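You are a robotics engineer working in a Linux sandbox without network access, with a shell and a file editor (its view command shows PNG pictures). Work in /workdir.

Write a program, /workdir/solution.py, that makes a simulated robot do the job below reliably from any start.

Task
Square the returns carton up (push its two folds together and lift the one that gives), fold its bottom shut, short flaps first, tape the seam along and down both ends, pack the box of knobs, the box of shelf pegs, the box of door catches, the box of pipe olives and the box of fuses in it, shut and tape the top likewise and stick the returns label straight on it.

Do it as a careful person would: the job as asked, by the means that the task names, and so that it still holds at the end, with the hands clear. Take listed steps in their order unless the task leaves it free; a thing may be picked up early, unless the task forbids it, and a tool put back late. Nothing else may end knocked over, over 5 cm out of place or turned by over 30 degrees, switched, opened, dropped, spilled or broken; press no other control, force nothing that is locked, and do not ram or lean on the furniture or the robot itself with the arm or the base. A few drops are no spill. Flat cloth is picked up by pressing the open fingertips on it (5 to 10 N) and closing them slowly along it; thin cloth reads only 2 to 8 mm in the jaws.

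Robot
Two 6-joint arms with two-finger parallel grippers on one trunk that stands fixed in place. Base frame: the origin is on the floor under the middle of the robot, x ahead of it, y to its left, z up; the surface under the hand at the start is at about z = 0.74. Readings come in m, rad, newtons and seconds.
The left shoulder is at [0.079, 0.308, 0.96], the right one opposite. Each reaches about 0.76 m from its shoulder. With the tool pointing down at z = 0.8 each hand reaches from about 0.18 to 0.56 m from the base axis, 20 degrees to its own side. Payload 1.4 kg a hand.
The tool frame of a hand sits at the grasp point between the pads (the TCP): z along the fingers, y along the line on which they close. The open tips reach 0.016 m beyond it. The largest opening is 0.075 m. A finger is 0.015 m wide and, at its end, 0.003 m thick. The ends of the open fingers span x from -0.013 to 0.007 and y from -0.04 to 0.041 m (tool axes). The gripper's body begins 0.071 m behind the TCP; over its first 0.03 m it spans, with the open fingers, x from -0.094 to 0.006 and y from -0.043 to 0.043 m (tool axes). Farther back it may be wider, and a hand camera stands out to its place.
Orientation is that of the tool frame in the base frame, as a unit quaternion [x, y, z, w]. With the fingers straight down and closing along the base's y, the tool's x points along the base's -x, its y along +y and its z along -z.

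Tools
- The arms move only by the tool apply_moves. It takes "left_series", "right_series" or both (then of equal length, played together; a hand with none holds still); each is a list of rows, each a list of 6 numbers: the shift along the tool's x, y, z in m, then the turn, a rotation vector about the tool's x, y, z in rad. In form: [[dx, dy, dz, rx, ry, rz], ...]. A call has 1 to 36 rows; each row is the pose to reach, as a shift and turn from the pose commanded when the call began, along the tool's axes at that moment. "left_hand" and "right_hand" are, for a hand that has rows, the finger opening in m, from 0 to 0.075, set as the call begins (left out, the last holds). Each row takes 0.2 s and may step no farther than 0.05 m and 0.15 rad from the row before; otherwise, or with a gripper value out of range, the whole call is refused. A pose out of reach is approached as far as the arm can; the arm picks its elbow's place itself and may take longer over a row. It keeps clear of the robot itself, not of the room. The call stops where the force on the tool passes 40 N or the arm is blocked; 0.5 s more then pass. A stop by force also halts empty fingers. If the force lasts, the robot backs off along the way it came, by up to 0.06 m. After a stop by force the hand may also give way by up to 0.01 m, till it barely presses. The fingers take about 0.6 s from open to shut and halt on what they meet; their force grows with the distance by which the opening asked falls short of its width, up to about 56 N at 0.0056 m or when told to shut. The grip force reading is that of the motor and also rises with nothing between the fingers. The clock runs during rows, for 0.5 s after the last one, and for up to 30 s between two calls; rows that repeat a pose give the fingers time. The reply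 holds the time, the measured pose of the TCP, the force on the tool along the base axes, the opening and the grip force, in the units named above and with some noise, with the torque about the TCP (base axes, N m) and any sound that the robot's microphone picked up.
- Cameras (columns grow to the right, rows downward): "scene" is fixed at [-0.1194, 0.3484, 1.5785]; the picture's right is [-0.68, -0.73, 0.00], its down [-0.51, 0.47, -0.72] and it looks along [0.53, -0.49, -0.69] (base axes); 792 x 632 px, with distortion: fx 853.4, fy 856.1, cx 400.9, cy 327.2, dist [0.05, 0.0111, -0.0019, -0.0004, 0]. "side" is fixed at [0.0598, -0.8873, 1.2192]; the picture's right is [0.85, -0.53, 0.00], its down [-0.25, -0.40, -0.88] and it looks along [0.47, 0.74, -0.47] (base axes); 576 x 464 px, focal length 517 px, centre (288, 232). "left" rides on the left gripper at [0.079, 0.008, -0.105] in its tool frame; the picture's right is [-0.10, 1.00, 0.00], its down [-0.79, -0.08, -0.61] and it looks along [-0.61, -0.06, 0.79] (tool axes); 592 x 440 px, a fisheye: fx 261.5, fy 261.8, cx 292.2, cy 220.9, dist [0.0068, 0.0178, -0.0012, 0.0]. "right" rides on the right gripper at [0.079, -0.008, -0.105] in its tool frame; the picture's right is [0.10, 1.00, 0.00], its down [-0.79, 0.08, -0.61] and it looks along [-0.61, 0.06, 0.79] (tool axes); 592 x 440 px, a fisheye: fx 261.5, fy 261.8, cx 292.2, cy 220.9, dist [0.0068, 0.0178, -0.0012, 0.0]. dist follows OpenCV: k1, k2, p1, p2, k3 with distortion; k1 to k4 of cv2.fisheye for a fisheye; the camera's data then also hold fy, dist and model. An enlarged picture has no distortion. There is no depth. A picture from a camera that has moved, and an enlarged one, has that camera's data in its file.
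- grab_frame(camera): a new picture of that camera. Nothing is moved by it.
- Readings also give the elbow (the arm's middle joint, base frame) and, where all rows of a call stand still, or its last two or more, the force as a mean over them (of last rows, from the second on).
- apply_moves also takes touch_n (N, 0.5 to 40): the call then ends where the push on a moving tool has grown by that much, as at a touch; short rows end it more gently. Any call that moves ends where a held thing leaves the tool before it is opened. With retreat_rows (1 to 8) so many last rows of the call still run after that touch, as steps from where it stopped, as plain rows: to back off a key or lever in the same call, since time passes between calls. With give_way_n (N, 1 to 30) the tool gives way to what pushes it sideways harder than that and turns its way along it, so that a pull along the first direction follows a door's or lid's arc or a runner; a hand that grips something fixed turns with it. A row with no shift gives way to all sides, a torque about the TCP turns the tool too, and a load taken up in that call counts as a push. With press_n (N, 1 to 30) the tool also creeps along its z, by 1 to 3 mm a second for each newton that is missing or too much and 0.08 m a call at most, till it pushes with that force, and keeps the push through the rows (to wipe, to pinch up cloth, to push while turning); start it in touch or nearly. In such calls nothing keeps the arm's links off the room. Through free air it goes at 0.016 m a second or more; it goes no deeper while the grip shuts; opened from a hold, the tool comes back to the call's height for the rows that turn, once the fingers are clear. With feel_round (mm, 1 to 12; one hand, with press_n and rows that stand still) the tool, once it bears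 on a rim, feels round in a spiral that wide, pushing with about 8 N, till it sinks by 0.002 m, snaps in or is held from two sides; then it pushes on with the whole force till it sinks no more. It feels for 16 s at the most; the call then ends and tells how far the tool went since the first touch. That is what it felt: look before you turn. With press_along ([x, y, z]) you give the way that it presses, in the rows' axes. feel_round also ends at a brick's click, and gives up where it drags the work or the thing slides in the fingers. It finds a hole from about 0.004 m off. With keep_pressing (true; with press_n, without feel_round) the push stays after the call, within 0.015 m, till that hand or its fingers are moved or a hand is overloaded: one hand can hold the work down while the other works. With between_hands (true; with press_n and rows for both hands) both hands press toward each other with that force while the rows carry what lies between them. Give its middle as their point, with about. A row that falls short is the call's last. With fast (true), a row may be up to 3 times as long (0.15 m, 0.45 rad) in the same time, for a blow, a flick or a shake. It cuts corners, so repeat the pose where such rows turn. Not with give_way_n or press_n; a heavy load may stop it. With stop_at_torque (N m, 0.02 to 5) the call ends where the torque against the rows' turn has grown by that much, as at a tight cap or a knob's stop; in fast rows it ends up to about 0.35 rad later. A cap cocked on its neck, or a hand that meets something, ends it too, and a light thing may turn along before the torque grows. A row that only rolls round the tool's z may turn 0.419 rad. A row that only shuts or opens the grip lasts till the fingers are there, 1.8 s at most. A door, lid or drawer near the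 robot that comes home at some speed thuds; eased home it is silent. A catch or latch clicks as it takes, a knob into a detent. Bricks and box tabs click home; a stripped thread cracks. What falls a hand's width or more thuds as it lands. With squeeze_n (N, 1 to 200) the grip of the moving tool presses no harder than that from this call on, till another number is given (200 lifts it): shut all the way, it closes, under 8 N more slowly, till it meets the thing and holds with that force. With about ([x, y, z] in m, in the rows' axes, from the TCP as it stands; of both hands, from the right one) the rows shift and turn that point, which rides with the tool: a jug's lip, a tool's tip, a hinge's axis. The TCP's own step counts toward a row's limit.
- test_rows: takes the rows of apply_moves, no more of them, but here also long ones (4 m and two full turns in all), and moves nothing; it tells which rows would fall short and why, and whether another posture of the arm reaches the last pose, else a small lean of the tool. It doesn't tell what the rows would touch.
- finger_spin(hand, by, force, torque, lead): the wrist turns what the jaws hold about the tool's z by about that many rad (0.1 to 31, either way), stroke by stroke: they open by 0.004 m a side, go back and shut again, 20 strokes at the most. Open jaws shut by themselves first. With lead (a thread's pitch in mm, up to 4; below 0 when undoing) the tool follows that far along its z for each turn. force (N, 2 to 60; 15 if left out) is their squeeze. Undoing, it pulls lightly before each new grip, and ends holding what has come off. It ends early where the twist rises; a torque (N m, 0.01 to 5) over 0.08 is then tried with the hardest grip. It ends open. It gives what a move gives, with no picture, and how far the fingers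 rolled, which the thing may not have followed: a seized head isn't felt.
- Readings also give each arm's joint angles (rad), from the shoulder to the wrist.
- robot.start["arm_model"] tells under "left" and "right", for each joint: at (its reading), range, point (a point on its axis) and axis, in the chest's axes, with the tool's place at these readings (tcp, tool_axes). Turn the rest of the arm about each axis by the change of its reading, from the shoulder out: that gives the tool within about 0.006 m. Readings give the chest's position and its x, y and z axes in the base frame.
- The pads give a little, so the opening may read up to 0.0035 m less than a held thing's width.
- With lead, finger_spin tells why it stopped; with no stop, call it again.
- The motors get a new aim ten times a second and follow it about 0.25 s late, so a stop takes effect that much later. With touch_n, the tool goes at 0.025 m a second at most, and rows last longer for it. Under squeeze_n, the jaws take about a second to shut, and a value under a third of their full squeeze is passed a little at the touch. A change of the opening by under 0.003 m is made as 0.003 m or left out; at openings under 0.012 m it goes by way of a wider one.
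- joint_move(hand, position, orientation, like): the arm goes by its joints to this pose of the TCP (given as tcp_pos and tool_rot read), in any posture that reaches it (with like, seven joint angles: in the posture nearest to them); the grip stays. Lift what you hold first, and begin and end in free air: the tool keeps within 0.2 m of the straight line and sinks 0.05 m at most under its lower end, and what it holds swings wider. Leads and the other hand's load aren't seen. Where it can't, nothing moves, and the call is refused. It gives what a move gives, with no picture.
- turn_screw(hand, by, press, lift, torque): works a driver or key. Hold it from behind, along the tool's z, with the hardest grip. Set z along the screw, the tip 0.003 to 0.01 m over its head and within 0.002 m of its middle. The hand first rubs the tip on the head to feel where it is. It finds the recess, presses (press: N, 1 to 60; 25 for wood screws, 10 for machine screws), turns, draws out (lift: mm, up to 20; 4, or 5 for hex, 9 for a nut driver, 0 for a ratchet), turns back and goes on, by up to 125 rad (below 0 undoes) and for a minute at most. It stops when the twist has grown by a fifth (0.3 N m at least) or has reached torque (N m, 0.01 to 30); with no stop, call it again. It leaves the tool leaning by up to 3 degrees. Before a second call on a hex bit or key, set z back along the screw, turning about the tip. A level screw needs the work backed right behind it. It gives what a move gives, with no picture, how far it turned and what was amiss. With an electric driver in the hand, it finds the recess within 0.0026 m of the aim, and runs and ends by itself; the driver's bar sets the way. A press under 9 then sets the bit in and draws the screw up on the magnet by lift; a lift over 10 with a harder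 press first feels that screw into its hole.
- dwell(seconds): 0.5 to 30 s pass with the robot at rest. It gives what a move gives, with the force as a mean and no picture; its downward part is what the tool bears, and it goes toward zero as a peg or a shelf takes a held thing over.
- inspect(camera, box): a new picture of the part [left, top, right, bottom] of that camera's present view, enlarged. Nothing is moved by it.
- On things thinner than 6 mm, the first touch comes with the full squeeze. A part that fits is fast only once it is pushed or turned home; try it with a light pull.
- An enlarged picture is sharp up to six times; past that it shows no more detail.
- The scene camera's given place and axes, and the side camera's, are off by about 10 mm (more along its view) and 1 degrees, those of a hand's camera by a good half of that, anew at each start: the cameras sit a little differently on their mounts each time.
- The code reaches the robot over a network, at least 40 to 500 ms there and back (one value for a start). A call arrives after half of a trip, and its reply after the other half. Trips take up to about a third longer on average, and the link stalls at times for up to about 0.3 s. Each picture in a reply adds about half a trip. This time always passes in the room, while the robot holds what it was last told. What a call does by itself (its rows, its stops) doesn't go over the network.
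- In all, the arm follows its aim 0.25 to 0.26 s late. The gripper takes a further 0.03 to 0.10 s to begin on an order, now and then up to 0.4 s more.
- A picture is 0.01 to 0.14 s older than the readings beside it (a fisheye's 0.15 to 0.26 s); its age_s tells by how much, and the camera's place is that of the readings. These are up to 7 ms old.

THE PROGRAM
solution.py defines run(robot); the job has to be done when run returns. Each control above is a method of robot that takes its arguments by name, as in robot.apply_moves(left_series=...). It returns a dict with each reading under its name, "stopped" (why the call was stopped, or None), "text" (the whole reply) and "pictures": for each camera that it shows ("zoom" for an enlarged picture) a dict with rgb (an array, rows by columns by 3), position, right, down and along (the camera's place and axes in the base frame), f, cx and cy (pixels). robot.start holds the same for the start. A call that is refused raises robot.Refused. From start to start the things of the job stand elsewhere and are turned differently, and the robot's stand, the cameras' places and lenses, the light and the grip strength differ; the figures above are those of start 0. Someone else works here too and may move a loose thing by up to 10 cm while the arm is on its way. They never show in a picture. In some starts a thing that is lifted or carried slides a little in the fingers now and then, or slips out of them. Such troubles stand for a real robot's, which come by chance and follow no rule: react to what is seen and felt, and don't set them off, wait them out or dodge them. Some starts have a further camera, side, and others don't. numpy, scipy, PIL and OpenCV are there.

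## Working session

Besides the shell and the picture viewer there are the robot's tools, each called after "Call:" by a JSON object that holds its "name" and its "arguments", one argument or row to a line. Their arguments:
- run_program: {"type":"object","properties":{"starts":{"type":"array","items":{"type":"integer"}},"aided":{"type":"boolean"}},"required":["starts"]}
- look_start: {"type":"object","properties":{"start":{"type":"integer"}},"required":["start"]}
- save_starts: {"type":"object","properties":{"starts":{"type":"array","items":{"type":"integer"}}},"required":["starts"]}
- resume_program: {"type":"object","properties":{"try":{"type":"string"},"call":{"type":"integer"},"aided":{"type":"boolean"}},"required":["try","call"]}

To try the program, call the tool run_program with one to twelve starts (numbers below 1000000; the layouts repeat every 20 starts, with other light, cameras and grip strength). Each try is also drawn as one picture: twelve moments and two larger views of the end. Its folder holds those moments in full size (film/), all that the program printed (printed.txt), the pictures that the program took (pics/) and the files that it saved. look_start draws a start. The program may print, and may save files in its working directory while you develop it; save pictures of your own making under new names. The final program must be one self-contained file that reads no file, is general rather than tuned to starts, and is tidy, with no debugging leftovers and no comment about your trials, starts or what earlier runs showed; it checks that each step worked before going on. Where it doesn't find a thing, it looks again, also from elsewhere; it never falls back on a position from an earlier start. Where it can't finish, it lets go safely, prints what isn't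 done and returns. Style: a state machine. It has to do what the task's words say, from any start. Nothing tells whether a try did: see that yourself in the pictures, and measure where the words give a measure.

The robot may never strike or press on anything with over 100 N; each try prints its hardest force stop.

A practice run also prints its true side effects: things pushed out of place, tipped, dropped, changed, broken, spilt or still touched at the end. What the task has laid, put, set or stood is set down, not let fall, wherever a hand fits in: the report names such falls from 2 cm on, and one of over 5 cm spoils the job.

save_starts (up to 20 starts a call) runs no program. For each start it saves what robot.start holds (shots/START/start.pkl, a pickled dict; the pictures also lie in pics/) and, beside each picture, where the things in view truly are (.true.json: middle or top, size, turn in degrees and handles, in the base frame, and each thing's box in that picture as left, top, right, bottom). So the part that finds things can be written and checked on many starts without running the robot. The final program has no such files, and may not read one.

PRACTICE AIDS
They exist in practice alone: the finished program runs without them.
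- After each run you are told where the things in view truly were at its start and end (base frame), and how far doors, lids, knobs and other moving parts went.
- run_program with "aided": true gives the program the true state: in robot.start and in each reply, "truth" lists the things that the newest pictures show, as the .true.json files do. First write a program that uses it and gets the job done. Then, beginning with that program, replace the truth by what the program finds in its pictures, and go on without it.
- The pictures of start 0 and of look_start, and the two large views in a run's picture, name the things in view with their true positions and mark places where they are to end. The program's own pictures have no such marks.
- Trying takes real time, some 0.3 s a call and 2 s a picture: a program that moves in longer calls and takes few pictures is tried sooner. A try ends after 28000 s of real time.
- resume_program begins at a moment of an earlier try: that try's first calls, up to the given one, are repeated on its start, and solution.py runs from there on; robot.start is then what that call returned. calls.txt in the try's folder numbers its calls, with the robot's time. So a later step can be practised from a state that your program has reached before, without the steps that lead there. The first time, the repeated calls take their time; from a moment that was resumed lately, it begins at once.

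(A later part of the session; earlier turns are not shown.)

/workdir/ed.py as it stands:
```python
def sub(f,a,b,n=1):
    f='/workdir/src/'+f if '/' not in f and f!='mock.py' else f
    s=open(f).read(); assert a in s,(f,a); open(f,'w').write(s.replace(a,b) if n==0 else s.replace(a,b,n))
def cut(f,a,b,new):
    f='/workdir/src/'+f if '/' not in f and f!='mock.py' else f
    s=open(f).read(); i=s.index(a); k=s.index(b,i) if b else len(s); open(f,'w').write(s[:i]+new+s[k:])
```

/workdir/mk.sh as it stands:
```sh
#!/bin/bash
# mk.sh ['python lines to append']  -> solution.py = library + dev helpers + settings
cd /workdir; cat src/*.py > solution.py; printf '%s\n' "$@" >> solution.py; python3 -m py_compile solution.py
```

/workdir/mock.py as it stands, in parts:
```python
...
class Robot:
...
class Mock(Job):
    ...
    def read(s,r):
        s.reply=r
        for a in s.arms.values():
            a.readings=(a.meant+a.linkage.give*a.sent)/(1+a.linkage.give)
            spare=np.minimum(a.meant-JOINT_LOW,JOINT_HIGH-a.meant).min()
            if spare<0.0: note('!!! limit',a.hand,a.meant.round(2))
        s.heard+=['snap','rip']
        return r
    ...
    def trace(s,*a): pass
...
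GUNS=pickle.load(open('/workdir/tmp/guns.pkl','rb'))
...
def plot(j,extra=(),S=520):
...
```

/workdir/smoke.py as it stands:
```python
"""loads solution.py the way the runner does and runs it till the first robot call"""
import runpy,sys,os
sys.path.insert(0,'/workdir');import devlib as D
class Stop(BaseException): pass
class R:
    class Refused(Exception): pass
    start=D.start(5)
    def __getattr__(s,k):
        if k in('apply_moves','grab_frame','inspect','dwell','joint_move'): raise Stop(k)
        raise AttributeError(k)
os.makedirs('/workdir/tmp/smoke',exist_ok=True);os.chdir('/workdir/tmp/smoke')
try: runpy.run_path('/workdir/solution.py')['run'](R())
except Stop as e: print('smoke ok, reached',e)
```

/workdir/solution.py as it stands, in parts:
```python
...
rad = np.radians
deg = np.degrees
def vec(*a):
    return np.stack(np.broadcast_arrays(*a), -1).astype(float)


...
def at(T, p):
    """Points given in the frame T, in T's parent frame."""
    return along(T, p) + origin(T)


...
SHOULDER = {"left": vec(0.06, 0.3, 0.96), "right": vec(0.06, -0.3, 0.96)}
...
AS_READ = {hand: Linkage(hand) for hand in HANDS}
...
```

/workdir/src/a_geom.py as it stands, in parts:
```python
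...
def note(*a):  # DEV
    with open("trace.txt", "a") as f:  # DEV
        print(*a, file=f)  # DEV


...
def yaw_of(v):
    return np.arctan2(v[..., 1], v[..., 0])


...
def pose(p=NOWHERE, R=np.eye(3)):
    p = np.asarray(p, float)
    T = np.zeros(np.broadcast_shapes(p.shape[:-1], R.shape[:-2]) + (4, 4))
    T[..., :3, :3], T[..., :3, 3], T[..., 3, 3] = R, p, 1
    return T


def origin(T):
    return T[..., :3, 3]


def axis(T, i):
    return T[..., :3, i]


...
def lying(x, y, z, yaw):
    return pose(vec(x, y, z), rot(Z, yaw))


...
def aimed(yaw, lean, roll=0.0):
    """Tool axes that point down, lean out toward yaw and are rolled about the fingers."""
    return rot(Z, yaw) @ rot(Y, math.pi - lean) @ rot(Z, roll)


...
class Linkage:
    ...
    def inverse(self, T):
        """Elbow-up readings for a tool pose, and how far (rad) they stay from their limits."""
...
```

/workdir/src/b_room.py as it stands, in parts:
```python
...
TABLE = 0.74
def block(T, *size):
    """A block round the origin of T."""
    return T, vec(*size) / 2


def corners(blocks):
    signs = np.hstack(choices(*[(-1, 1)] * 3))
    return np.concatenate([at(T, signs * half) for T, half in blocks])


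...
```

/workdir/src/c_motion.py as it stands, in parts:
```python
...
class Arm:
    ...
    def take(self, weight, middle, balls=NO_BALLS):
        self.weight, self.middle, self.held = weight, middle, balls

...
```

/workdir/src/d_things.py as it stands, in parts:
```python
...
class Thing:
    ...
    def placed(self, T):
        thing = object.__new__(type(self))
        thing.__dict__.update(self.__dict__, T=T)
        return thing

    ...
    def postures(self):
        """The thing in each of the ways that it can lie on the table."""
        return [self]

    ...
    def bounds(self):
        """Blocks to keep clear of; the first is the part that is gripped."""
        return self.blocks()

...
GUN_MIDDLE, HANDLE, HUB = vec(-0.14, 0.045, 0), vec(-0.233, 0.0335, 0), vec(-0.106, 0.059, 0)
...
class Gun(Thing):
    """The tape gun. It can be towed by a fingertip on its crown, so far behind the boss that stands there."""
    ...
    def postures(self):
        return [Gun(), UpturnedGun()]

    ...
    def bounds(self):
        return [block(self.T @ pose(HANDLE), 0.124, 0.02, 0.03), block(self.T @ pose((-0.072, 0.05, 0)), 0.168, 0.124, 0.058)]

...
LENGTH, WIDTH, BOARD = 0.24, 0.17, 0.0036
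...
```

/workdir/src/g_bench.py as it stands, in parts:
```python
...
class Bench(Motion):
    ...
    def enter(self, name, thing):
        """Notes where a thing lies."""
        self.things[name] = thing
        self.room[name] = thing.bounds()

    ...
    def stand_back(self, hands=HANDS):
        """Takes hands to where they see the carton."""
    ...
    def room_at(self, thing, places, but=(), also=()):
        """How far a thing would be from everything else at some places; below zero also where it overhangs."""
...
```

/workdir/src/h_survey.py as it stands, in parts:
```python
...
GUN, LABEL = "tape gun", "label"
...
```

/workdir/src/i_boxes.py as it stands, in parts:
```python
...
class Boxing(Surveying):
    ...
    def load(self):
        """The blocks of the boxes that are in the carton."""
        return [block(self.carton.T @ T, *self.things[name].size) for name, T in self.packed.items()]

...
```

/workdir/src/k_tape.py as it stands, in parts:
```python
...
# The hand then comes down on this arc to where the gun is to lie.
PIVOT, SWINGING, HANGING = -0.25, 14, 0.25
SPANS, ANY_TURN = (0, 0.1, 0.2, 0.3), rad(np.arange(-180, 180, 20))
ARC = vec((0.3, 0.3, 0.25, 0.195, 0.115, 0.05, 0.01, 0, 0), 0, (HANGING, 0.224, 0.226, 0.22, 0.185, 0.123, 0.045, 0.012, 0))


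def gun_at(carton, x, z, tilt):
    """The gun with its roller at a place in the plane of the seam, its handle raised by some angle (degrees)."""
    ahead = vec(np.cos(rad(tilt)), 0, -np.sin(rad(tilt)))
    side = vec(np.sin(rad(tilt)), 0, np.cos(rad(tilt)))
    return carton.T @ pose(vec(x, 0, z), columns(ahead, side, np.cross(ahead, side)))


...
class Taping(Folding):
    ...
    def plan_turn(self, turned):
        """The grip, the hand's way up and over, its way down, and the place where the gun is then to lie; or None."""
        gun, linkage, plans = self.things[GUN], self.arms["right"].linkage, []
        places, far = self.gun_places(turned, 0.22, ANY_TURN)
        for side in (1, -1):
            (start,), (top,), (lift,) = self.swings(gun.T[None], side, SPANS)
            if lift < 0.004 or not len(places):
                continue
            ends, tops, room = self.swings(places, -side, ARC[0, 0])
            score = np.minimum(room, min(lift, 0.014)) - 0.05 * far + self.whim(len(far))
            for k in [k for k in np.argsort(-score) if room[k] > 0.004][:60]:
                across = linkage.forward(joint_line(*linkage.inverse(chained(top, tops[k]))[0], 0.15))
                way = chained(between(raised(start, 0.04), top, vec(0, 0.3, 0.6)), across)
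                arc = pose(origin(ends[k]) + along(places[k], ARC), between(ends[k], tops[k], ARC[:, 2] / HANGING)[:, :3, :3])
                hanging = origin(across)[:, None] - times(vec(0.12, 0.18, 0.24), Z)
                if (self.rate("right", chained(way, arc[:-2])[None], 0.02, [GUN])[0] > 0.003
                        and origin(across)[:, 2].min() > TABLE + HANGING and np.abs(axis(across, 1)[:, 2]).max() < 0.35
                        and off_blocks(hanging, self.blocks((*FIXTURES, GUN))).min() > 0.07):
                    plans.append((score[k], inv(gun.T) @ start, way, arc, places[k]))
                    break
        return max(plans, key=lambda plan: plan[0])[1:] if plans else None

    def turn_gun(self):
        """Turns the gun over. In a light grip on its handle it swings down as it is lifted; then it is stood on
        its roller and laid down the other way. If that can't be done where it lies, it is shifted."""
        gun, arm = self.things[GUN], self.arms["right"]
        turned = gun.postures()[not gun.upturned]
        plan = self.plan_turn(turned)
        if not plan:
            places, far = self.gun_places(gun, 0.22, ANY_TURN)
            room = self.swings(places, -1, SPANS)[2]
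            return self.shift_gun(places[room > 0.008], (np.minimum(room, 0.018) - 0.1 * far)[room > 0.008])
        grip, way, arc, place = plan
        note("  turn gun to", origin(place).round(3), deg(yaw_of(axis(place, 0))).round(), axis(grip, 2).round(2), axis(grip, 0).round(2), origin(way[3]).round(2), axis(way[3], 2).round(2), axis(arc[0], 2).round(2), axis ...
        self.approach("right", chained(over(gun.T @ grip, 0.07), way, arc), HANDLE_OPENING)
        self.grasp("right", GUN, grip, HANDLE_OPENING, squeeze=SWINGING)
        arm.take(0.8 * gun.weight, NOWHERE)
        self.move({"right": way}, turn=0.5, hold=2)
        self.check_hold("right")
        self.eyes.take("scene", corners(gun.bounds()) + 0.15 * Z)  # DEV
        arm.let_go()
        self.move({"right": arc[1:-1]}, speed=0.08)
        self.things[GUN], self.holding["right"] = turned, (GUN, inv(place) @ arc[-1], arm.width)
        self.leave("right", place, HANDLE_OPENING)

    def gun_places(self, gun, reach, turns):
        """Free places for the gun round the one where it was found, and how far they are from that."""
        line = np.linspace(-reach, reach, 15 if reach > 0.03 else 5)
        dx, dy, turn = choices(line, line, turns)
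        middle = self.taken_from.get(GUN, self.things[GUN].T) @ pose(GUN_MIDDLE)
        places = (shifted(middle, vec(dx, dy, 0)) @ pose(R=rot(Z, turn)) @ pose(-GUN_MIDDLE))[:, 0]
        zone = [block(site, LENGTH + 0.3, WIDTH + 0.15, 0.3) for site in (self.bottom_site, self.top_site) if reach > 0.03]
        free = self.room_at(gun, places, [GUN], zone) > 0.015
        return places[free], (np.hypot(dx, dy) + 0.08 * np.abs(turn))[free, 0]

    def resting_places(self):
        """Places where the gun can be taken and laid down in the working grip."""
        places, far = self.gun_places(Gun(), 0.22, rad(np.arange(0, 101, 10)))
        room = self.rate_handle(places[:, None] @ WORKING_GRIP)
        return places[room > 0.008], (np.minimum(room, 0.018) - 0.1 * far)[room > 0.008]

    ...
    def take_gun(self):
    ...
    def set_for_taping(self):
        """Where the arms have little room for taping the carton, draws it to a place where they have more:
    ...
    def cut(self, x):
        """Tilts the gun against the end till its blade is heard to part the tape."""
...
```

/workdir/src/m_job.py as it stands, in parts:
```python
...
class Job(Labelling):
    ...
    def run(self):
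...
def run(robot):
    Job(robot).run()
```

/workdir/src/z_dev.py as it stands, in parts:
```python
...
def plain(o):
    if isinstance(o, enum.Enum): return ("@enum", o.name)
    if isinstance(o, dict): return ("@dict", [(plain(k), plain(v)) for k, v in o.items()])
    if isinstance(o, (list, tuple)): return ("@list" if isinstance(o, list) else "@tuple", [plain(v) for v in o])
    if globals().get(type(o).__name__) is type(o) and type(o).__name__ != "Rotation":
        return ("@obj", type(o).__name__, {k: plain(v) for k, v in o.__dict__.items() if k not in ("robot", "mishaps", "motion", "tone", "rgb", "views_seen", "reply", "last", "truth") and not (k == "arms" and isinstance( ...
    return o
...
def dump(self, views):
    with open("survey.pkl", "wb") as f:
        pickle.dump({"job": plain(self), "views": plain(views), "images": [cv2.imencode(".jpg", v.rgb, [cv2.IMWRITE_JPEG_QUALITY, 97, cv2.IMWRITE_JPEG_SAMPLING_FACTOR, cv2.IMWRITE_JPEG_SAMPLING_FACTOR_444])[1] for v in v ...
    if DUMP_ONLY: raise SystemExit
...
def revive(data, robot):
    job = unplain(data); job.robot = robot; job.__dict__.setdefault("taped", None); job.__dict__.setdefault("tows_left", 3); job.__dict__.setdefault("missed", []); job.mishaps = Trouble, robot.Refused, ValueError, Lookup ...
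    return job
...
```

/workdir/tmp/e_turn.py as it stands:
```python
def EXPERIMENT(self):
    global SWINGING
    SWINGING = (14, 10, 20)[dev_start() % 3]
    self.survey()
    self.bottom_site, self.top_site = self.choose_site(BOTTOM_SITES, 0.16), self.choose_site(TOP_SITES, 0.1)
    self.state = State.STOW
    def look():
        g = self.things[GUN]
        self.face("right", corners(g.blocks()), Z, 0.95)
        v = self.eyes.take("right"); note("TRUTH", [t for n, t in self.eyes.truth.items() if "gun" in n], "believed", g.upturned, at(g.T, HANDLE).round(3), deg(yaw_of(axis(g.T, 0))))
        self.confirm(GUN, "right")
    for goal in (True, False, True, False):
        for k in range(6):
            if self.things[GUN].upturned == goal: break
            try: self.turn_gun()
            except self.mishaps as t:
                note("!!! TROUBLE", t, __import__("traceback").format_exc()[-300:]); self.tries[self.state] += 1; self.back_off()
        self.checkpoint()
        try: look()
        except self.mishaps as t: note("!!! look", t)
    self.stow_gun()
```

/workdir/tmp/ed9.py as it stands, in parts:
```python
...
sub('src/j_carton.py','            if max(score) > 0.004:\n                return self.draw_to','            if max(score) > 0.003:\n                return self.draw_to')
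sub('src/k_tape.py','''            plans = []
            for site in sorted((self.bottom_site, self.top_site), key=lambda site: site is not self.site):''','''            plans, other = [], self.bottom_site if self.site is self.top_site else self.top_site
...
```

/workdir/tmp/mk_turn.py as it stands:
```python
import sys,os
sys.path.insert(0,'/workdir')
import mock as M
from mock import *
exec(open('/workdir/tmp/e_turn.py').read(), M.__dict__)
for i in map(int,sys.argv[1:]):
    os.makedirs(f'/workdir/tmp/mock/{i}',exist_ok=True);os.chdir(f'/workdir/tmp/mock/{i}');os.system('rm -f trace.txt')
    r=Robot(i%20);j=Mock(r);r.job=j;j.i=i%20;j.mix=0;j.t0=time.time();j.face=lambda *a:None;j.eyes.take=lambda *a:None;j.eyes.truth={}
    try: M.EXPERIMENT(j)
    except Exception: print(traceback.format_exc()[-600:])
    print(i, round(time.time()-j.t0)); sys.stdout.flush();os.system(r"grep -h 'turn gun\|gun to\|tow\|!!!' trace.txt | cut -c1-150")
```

```bash
cd /workdir && cat > tmp/t1.py <<'E'
import sys; sys.path.insert(0,'/workdir')
from mock import *
L=AS_READ['right']
for z in (0.99,1.0,1.017):
  for lean in (0,10,20):
    print(z,lean,[round(float(L.inverse(pose(SHOULDER['right']*(1,1,0)+vec(r,0,z),aimed(0,rad(lean))))[1].min()),2) for r in np.arange(0.15,0.6,0.05)])
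print([round(g['table'][0][0],2) for g in (GUNS[i] for i in range(20))])
E
./py tmp/t1.py; sed -n 40,75p src/i_boxes.py
```

```text
0.99 0 [0.13, 0.17, 0.18, 0.14, 0.05, -0.13, -0.96, -2.46, -4.11]
0.99 10 [0.23, 0.3, 0.33, 0.33, 0.29, 0.19, -0.05, -1.24, -2.76]
0.99 20 [0.32, 0.43, 0.5, 0.52, 0.52, 0.47, 0.36, -0.04, -1.41]
1.0 0 [0.09, 0.13, 0.14, 0.1, 0.01, -0.2, -1.12, -2.62, -4.27]
1.0 10 [0.19, 0.26, 0.3, 0.29, 0.25, 0.15, -0.2, -1.41, -2.93]
1.0 20 [0.29, 0.39, 0.46, 0.49, 0.48, 0.42, 0.31, -0.18, -1.57]
1.017 0 [0.03, 0.07, 0.07, 0.03, -0.07, -0.41, -1.42, -2.92, -4.57]
1.017 10 [0.13, 0.2, 0.23, 0.22, 0.17, 0.06, -0.34, -1.71, -3.23]
1.017 20 [0.23, 0.33, 0.39, 0.42, 0.41, 0.35, 0.23, -0.47, -1.87]
[0.27, 0.36, 0.28, 0.26, 0.23, 0.23, 0.31, 0.28, 0.28, 0.28, 0.23, 0.18, 0.32, 0.23, 0.32, 0.23, 0.23, 0.23, 0.33, 0.28]
        for lengthwise in (False, True)[:1 if plain or box.size[0] > 0.066 else 2]:
            grips, skews, unsure, opening = box_grips(box, leans, lengthwise, rad([0, -12, 12] + [-24, 24] * (not lengthwise)),
                                                      np.linspace(0, 2, 5))
            room = self.rate_grips(hand, name, box.T @ pose(R=rot(Z, skews)) @ grips, opening)
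            score = np.minimum(room, 0.012) - 0.003 * unsure - 0.008 * self.misses(name, grips[:, 0]) + self.whim(len(room))
            ways += [(score[k], grips[k, 0], opening, skews[k, 0]) for k in np.flatnonzero(room > 0.001)]
        return sorted(ways, key=lambda way: -way[0])

    def out_of_reach(self, name):
        return not any(self.ways_to_pick(hand, name, ANY_LEAN) for hand in HANDS)

    def reach_of(self, hand, name, places, leans, **room):
        """How well a hand could take a box from each of some places."""
        grips, *_, opening = box_grips(self.things[name], leans)
        poses = (places[:, None, None] @ grips).reshape(-1, 1, 4, 4)
        return self.rate_grips(hand, name, poses, opening, **room).reshape(len(places), len(grips)).max(1)

    def spots(self, name, margin, but, also=()):
        """Free places on the table for a box."""
        box, ((front, _), (right, left)) = self.things[name], self.table
        x, y, yaw = choices(np.arange(front + 0.03, 0.7, 0.02), np.arange(max(right + 0.06, -0.86), left, 0.02), rad(np.arange(0, 180, 30)))
        places = lying(x, y, origin(box.T)[2], yaw)[:, 0]
        gun = [(T, half + 0.04) for T, half in self.room[GUN]]
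        places = places[self.room_at(box, places, but, [*also, *gun]) > margin]
        return np.random.default_rng(0).permutation(places)[:900]

    def ranks(self, name, places, **room):
        """For a box at each of some places: 3 if the right hand can take it upright, 2 if it can by leaning,
        1 if only the left hand can, else 0."""
        ranks = np.zeros(len(places))
        for rank, hand, leans in ((3, "right", UPRIGHT[:2]), (2, "right", ANY_LEAN[1:]), (1, "left", ANY_LEAN)):
            left = np.flatnonzero(ranks == 0)
            ranks[left[self.reach_of(hand, name, places[left], leans, **room) > 0.006]] = rank
        return ranks

    def plan_shuttle(self, name, places, worth):
```

```bash
cd /workdir && python3 - <<'E'
from ed import *
sub('src/k_tape.py','PIVOT, SWINGING, HANGING = -0.25, 14, 0.25','PIVOT, SWINGING, HANGING = -0.24, 14, 0.232')
cut('src/k_tape.py','ARC = vec(','\n\n\ndef gun_at','''ARC = vec((0.29, 0.29, 0.24, 0.188, 0.11, 0.048, 0.01, 0, 0), 0, (HANGING, 0.214, 0.216, 0.211, 0.178, 0.118, 0.043, 0.012, 0))''')
sub('src/k_tape.py','''    def gun_places(self, gun, reach, turns):
        """Free places for the gun round the one where it was found, and how far they are from that."""''','''    def gun_places(self, gun, reach, turns, also=()):
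        """Free places for the gun round the one where it was found, and how far they are from that."""''')
sub('src/k_tape.py','''        zone = [block(site, LENGTH + 0.3, WIDTH + 0.15, 0.3) for site in (self.bottom_site, self.top_site) if reach > 0.03]
        free = self.room_at(gun, places, [GUN], zone) > 0.015''','''        free = self.room_at(gun, places, [GUN], also) > 0.015''')
sub('src/k_tape.py','''        places, far = self.gun_places(Gun(), 0.22, rad(np.arange(0, 101, 10)))''','''        zone = [block(site, LENGTH + 0.3, WIDTH + 0.15, 0.3) for site in (self.bottom_site, self.top_site)]
        places, far = self.gun_places(Gun(), 0.22, rad(np.arange(0, 101, 10)), zone)''')
sub('src/k_tape.py','origin(across)[:, 2].min() > TABLE + HANGING and','origin(across)[:, 2].min() > TABLE + HANGING + 0.01 and')
E
cat > tmp/mk_drop.py <<'E'
"""random landings of the gun: layout... ; env N, STATE, UP"""
import sys,os
sys.path.insert(0,'/workdir')
import mock as M
from mock import *
ST=os.environ.get('STATE','BOTTOM_TAPE')
for i in map(int,sys.argv[1:]):
    os.makedirs(f'/workdir/tmp/mock/d{i}',exist_ok=True);os.chdir(f'/workdir/tmp/mock/d{i}')
    r=Robot(i%20);f=f'{ST}.pkl'
    if not os.path.exists(f):
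        j=Mock(r);r.job=j;j.i=i%20;j.mix=0;j.t0=time.time();M.STOP=[ST];j.run();j.taken_from.setdefault(GUN,j.things[GUN].T);j.set_for_taping();j.stand_back();pickle.dump(plain(j),open(f,'wb'))
    rng=np.random.default_rng(i+100*int(os.environ.get('RS',0)));out=[];os.system('rm -f trace.txt')
    for n in range(int(os.environ.get('N',6))):
        j=revive(pickle.load(open(f,'rb')),r);r.job=j;g=Gun().postures()[int(os.environ.get('UP',1))]
        while 1:
            T=lying(rng.uniform(.3,.72),rng.uniform(-.7,-.15),origin(g.T)[2],rng.uniform(0,6.28))@pose(-GUN_MIDDLE)
            if j.room_at(g,T[None],[GUN])[0]>0.0: break
        if 'ONLY' in os.environ and n!=int(os.environ['ONLY']): continue
        j.enter(GUN,g.placed(T));note('=== case',n,at(T,GUN_MIDDLE).round(2),deg(yaw_of(axis(T,0))).round());t=time.time();k=len(open('trace.txt').read());ok=False;why=''
        im=plot(j)
        for tries in range(3):
            j.tries[j.state]=tries
            try: j.take_gun();ok=True;break
            except j.mishaps as e: why=str(e) if isinstance(e,Trouble) else traceback.format_exc()[-400:];note('!!!',why)
        s=open('trace.txt').read()[k:]
        if not ok: cv2.imwrite(f'fail{n}.png',np.hstack([im,plot(j)]))
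        print(i,n,at(T,GUN_MIDDLE)[:2].round(2),int(deg(yaw_of(axis(T,0)))),'OK' if ok else 'FAIL '+why,''.join(m.split()[0][:2]+' ' for m in re.findall(r'  (gun to|turn gun|tow )',s)),'REACH'*('REACH' in s),round(time.time()-t),flush=True)
E
rm -rf tmp/mock/d*; (SEED=1 RETRY=1 N=5 ./py tmp/mk_drop.py 0 2 4 6 8 10 12 14 16 18 > tmp/d_a.txt 2>&1 & SEED=1 RETRY=1 N=5 ./py tmp/mk_drop.py 1 3 5 7 9 11 13 15 17 19 > tmp/d_b.txt 2>&1; wait) & sleep 240; cat tmp/d_a.txt tmp/d_b.txt | cut -c1-140
```

```text
Traceback (most recent call last):
  File "/workdir/tmp/mk_drop.py", line 23, in <module>
    try: j.take_gun();ok=True;break
         ~~~~~~~~~~^^
  File "<string>", line 3108, in take_gun
  File "<string>", line 3077, in turn_gun
  File "<string>", line 1390, in take
AttributeError: 'Robot' object has no attribute 'inspect'
1 0 [ 0.42 -0.43] -7 FAIL the gun doesn't lie ready to hand gu gu gu gu gu gu gu gu gu gu gu gu gu gu gu gu gu gu gu gu gu gu gu gu   15
1 1 [ 0.42 -0.61] -11 FAIL the gun doesn't lie ready to hand gu gu gu gu gu gu gu gu gu gu gu gu gu gu gu gu gu gu gu gu gu gu gu gu   15
1 2 [ 0.55 -0.56] -57 FAIL the gun doesn't lie ready to hand gu gu gu gu gu gu gu gu gu gu gu gu gu gu gu gu gu gu gu gu gu gu gu gu   15
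Traceback (most recent call last):
  File "/workdir/tmp/mk_drop.py", line 23, in <module>
    try: j.take_gun();ok=True;break
         ~~~~~~~~~~^^
  File "<string>", line 3108, in take_gun
  File "<string>", line 3077, in turn_gun
  File "<string>", line 1390, in take
AttributeError: 'Robot' object has no attribute 'inspect'
```

```bash
cd /workdir && python3 - <<'E'
from ed import *
sub('src/k_tape.py','''        self.eyes.take("scene", corners(gun.bounds()) + 0.15 * Z)  # DEV\n''','')
E
(SEED=1 RETRY=1 N=3 timeout 400 ./py tmp/mk_drop.py 0 2 4 6 8 10 12 14 16 18 > tmp/d_a.txt 2>&1 & SEED=1 RETRY=1 N=3 timeout 400 ./py tmp/mk_drop.py 3 5 7 9 11 13 15 17 19 > tmp/d_b.txt 2>&1; wait) ; cat tmp/d_a.txt tmp/d_b.txt | cut -c1-100
```

```text
0 0 [ 0.57 -0.55] 14 OK tu gu   0
0 1 [ 0.66 -0.68] -97 OK gu tu gu   1
0 2 [ 0.43 -0.47] 10 OK tu gu   0
2 0 [ 0.41 -0.54] -67 OK tu gu   1
2 1 [ 0.38 -0.67] 98 OK gu tu to to gu gu   2
2 2 [ 0.58 -0.39] 53 OK tu to to gu gu   1
4 0 [ 0.38 -0.45] 130 OK tu gu   0
4 1 [ 0.37 -0.58] -13 OK tu gu   0
4 2 [ 0.47 -0.53] -69 OK tu gu   0
6 0 [ 0.53 -0.51] 132 FAIL the gun doesn't lie ready to hand gu gu gu gu gu gu gu gu gu gu gu gu gu 
6 1 [ 0.58 -0.52] -115 FAIL the gun doesn't lie ready to hand gu gu gu gu gu gu gu gu gu gu gu gu gu
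6 2 [ 0.63 -0.67] 74 FAIL the gun doesn't lie ready to hand gu gu gu gu gu gu gu gu gu gu gu gu gu g
8 0 [ 0.48 -0.49] 38 OK tu gu   1
8 1 [ 0.5  -0.57] 92 OK gu tu gu   1
8 2 [ 0.38 -0.59] -67 OK gu tu gu   1
10 0 [ 0.7  -0.59] -61 OK tu gu   1
10 1 [ 0.36 -0.42] 48 OK gu tu gu   2
10 2 [ 0.69 -0.62] -91 OK gu tu gu   1
12 0 [ 0.41 -0.18] 68 FAIL the gun doesn't lie ready to hand gu tu to to to to to to to to to to to 
12 1 [ 0.38 -0.51] 82 OK tu gu   0
12 2 [ 0.58 -0.64] -37 FAIL the gun doesn't lie ready to hand tu to to to to to to to to to to to to
14 0 [ 0.65 -0.5 ] -107 OK gu tu to gu gu   1
14 1 [ 0.66 -0.35] -162 OK to gu tu   1
14 2 [ 0.54 -0.29] 22 OK gu tu to gu gu   2
16 0 [ 0.54 -0.46] 33 OK tu gu   1
16 1 [ 0.45 -0.36] 7 OK tu gu   1
16 2 [ 0.64 -0.6 ] -109 OK gu tu gu   1
18 0 [ 0.57 -0.38] 171 OK gu tu   1
18 1 [ 0.56 -0.35] 45 OK tu gu   1
18 2 [ 0.56 -0.27] 2 OK gu tu to gu gu   1
3 0 [ 0.54 -0.65] 155 OK to gu gu tu gu   2
3 1 [ 0.5  -0.61] -95 OK tu gu   1
3 2 [ 0.62 -0.68] -105 OK gu tu gu   1
5 0 [ 0.42 -0.67] 137 OK gu gu tu gu   3
5 1 [ 0.47 -0.68] 17 OK tu gu   1
5 2 [ 0.48 -0.16] -36 FAIL the arms can't reach the gun   2
7 0 [ 0.5  -0.53] 100 OK gu gu tu gu   2
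7 1 [ 0.37 -0.36] 15 OK gu tu gu   1
7 2 [ 0.51 -0.23] -129 FAIL the arms can't reach the gun   1
9 0 [ 0.48 -0.43] 23 OK tu gu   1
9 1 [ 0.63 -0.53] -106 OK gu tu gu   1
9 2 [ 0.67 -0.2 ] -105 OK to gu tu gu   2
11 0 [ 0.56 -0.5 ] -175 OK gu gu tu gu   3
11 1 [ 0.39 -0.4 ] 174 OK tu gu   1
11 2 [ 0.45 -0.37] 84 OK tu   1
13 0 [ 0.33 -0.46] -65 OK tu gu   1
13 1 [ 0.47 -0.42] 42 OK tu gu   1
13 2 [ 0.39 -0.4 ] -100 OK gu tu gu   1
15 0 [ 0.59 -0.25] 123 OK gu tu gu   1
15 1 [ 0.52 -0.18] 119 OK gu tu gu   2
15 2 [ 0.55 -0.56] -72 OK tu gu   1
17 0 [ 0.65 -0.61] -159 OK to gu tu   1
17 1 [ 0.45 -0.58] 138 OK gu gu tu gu   3
17 2 [ 0.3 -0.6] 59 OK tu gu   1
19 0 [ 0.63 -0.4 ] 112 OK gu tu gu   1
19 1 [ 0.47 -0.36] -103 OK to tu gu   1
19 2 [ 0.56 -0.46] 159 OK gu gu tu gu   2
```

```bash
cd /workdir && for i in 1 6 12; do grep -h "case\|gun to\|tow\|turn gun" tmp/mock/d$i/trace.txt | awk '/case/{n=0} n++<5' | cut -c1-130; done; python3 -c "
import cv2,numpy as np
cv2.imwrite('/workdir/tmp/a.png',np.vstack([cv2.imread('/workdir/tmp/mock/d%s.png'%f) for f in ('1/fail0','6/fail0','12/fail2')]))"
```

```text
=== case 0 [ 0.42 -0.43  0.77] -7.0
  gun to [ 0.67  -0.626  0.769] 17.0 0.005 0.026 [-0.195] [22.] [-1] [0.]
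  gun to [ 0.729 -0.814  0.769] -23.0 0.012 0.024 [-0.195] [46.] [-1] [0.]
  gun to [ 0.729 -0.814  0.769] -23.0 0.012 0.024 [-0.195] [46.] [-1] [0.]
  gun to [ 0.729 -0.814  0.769] -23.0 0.012 0.024 [-0.195] [46.] [-1] [0.]
=== case 1 [ 0.42 -0.61  0.77] -11.0
  gun to [ 0.729 -0.814  0.769] -23.0 0.012 0.024 [-0.195] [46.] [-1] [0.]
  gun to [ 0.729 -0.814  0.769] -23.0 0.012 0.024 [-0.195] [46.] [-1] [0.]
  gun to [ 0.729 -0.814  0.769] -23.0 0.012 0.024 [-0.195] [46.] [-1] [0.]
  gun to [ 0.729 -0.814  0.769] -23.0 0.012 0.024 [-0.195] [46.] [-1] [0.]
=== case 2 [ 0.55 -0.56  0.77] -58.0
  gun to [ 0.729 -0.814  0.769] -23.0 0.012 0.024 [-0.195] [46.] [-1] [0.]
  gun to [ 0.729 -0.814  0.769] -23.0 0.012 0.024 [-0.195] [46.] [-1] [0.]
  gun to [ 0.729 -0.814  0.769] -23.0 0.012 0.024 [-0.195] [46.] [-1] [0.]
  gun to [ 0.729 -0.814  0.769] -23.0 0.012 0.024 [-0.195] [46.] [-1] [0.]
=== case 3 [ 0.51 -0.42  0.77] -89.0
  turn gun to [ 0.487 -0.416  0.769] 97.0 [-0.37  0.   -0.93] [-0.93 -0.    0.37] [ 0.5  -0.52  1.  ] [ 0.01 -0.83 -0.56] [ 0.1  -
=== case 0 [ 0.53 -0.51  0.77] 133.0
  gun to [ 0.582 -0.578  0.769] 29.0 -0.001 0.026 [-0.195] [-22.] [1] [-12.]
  gun to [ 0.677 -0.547  0.769] 29.0 0.007 0.027 [-0.195] [10.] [1] [0.]
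  gun to [ 0.741 -0.63   0.769] 9.0 0.011 0.027 [-0.195] [34.] [-1] [0.]
  gun to [ 0.741 -0.63   0.769] 9.0 0.011 0.016 [-0.195] [34.] [-1] [0.]
=== case 1 [ 0.58 -0.52  0.77] -115.0
  gun to [ 0.63  -0.687  0.769] -31.0 -0.002 0.02 [-0.235] [0.] [-1] [12.]
  gun to [ 0.741 -0.63   0.769] 9.0 0.011 0.022 [-0.195] [34.] [-1] [0.]
  gun to [ 0.741 -0.63   0.769] 9.0 0.011 0.016 [-0.195] [34.] [-1] [0.]
  gun to [ 0.741 -0.63   0.769] 9.0 0.011 0.016 [-0.195] [34.] [-1] [0.]
=== case 2 [ 0.63 -0.67  0.77] 75.0
  gun to [ 0.741 -0.661  0.769] 9.0 0.012 0.005 [-0.195] [0.] [-1] [-54.]
  gun to [ 0.756 -0.709  0.769] -11.0 0.012 0.024 [-0.195] [46.] [-1] [0.]
  gun to [ 0.756 -0.709  0.769] -11.0 0.012 0.024 [-0.195] [46.] [-1] [0.]
  gun to [ 0.756 -0.709  0.769] -11.0 0.012 0.024 [-0.195] [46.] [-1] [0.]
=== case 0 [ 0.41 -0.18  0.77] 68.0
  gun to [ 0.695 -0.849  0.769] -21.0 0.012 0.026 [-0.275] [34.] [-1] [0.]
  turn gun to [ 0.346 -0.49   0.769] 179.0 [ 0.56 -0.   -0.83] [-0.83  0.   -0.56] [ 0.48 -0.73  1.  ] [ 0.88 -0.33 -0.34] [ 0.67 
  tow [ 0.026 -0.097  0.   ] 14.999999999999998 0.029
  tow [-0.025 -0.031  0.   ] 20.0 0.024
=== case 1 [ 0.38 -0.51  0.77] 83.0
  turn gun to [ 0.569 -0.723  0.769] -21.0 [-0.37 -0.   -0.93] [ 0.93  0.   -0.37] [ 0.37 -0.61  1.  ] [-0.08 -0.66 -0.74] [ 0.88 
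  gun to [ 0.601 -0.659  0.769] 19.0 0.002 0.024 [-0.195] [22.] [-1] [0.]
=== case 2 [ 0.58 -0.64  0.77] -37.0
  turn gun to [ 0.346 -0.49   0.769] 179.0 [ 0.37  0.   -0.93] [-0.93  0.   -0.37] [ 0.5  -0.58  1.  ] [ 0.75 -0.57 -0.34] [ 0.67 
  tow [ 0.026 -0.097  0.   ] 14.999999999999998 0.029
  tow [-0.025 -0.031  0.   ] 20.0 0.024
  tow [ 0.011 -0.039  0.   ] 20.0 0.016
```

View /workdir/tmp/a.png

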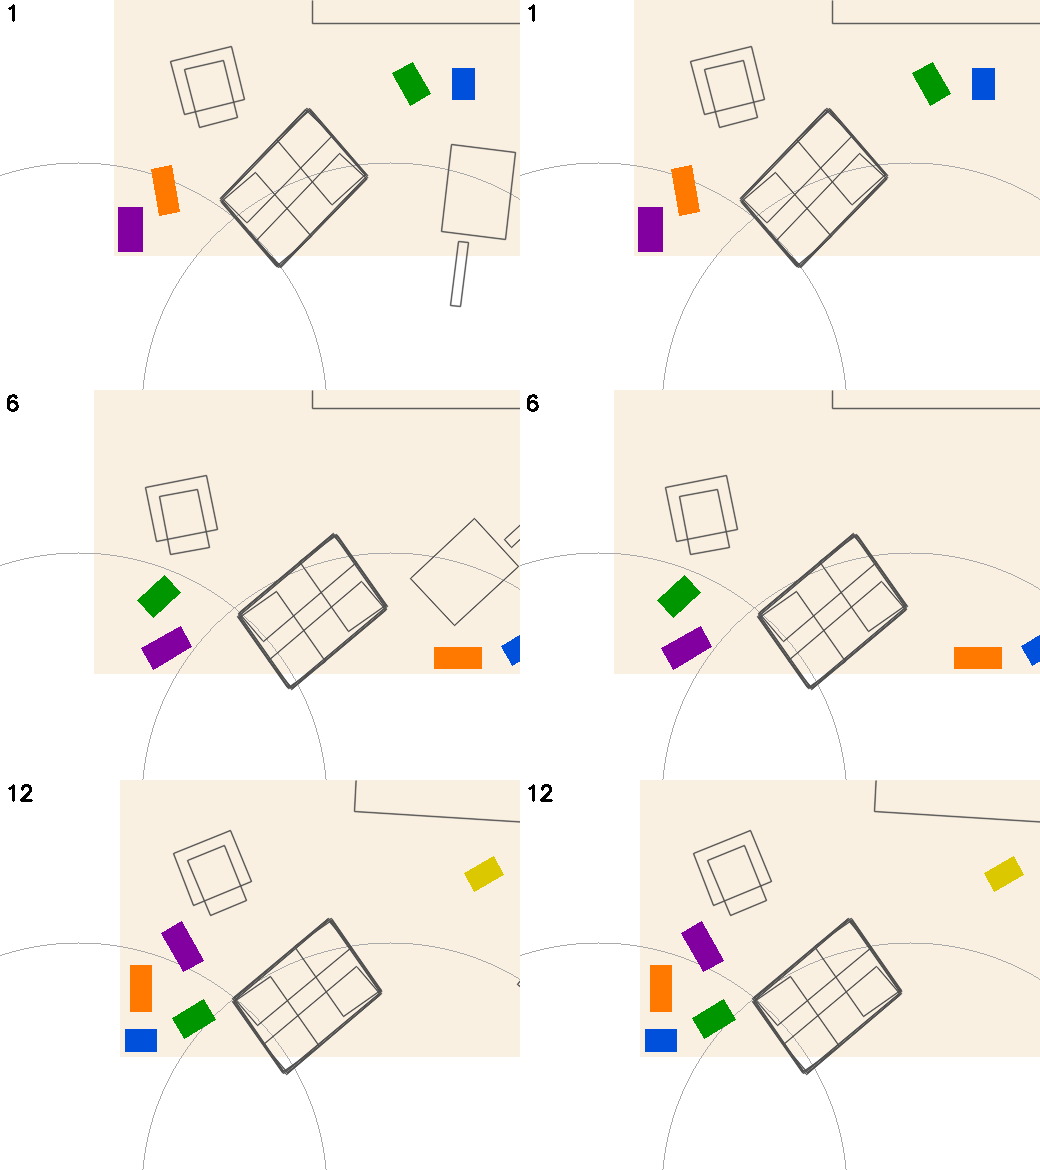

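```bash
cd /workdir && ./mk.sh "$(cat tmp/e_turn.py)" && ./py smoke.py | tail -3; SEED=1 ./py tmp/mk_turn.py 5 16 4 8 10 13 | cut -c1-60
```

```text
smoke ok, reached grab_frame
5 2
  turn gun to [ 0.275 -0.596  0.769] -170.0 [ 0.37 -0.   -0.
  turn gun to [ 0.598 -0.636  0.769] 10.0 [-0.37  0.   -0.93
  turn gun to [ 0.275 -0.596  0.769] -170.0 [ 0.37 -0.   -0.
  turn gun to [ 0.598 -0.636  0.769] 10.0 [-0.37  0.   -0.93
16 2
  turn gun to [ 0.286 -0.519  0.769] 164.0 [ 0.37  0.   -0.9
  turn gun to [ 0.582 -0.668  0.769] 4.0 [-0.37 -0.   -0.93]
  turn gun to [ 0.286 -0.519  0.769] 164.0 [ 0.37  0.   -0.9
  turn gun to [ 0.582 -0.668  0.769] 4.0 [-0.37 -0.   -0.93]
4 10
  gun to [ 0.683 -0.728  0.769] -4.0 0.018 0.034 [-0.195] [3
  gun to [ 0.683 -0.728  0.769] -4.0 0.018 0.034 [-0.195] [3
  gun to [ 0.683 -0.728  0.769] -4.0 0.018 0.034 [-0.195] [3
  gun to [ 0.683 -0.728  0.769] -4.0 0.018 0.034 [-0.195] [3
  gun to [ 0.683 -0.728  0.769] -4.0 0.018 0.034 [-0.195] [3
  gun to [ 0.683 -0.728  0.769] -4.0 0.018 0.034 [-0.195] [3
  gun to [ 0.683 -0.728  0.769] -4.0 0.018 0.034 [-0.195] [3
  gun to [ 0.683 -0.728  0.769] -4.0 0.018 0.034 [-0.195] [3
  gun to [ 0.683 -0.728  0.769] -4.0 0.018 0.034 [-0.195] [3
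  gun to [ 0.683 -0.728  0.769] -4.0 0.018 0.034 [-0.195] [3
  gun to [ 0.683 -0.728  0.769] -4.0 0.018 0.034 [-0.195] [3
  gun to [ 0.683 -0.728  0.769] -4.0 0.018 0.034 [-0.195] [3
8 2
  turn gun to [ 0.313 -0.522  0.769] -172.0 [ 0.37 -0.   -0.
  turn gun to [ 0.617 -0.619  0.769] -12.0 [-0.37  0.   -0.9
  turn gun to [ 0.313 -0.522  0.769] -172.0 [ 0.37 -0.   -0.
  turn gun to [ 0.617 -0.619  0.769] -12.0 [-0.37  0.   -0.9
  gun to [ 0.68  -0.65   0.769] -12.0 -0.0 0.024 [-0.195] [2
10 2
  turn gun to [ 0.261 -0.556  0.769] 171.0 [ 0.37  0.   -0.9
  turn gun to [ 0.601 -0.641  0.769] 11.0 [-0.37  0.   -0.93
  turn gun to [ 0.261 -0.556  0.769] 171.0 [ 0.37  0.   -0.9
  turn gun to [ 0.601 -0.641  0.769] 11.0 [-0.37  0.   -0.93
13 2
  turn gun to [ 0.324 -0.531  0.769] -169.0 [ 0.37 -0.   -0.
  turn gun to [ 0.601 -0.648  0.769] -9.0 [-0.37 -0.   -0.93
  turn gun to [ 0.324 -0.531  0.769] -169.0 [ 0.37 -0.   -0.
  turn gun to [ 0.601 -0.648  0.769] -9.0 [-0.37 -0.   -0.93
  gun to [ 0.664 -0.679  0.769] -9.0 -0.0 0.024 [-0.195] [22
```

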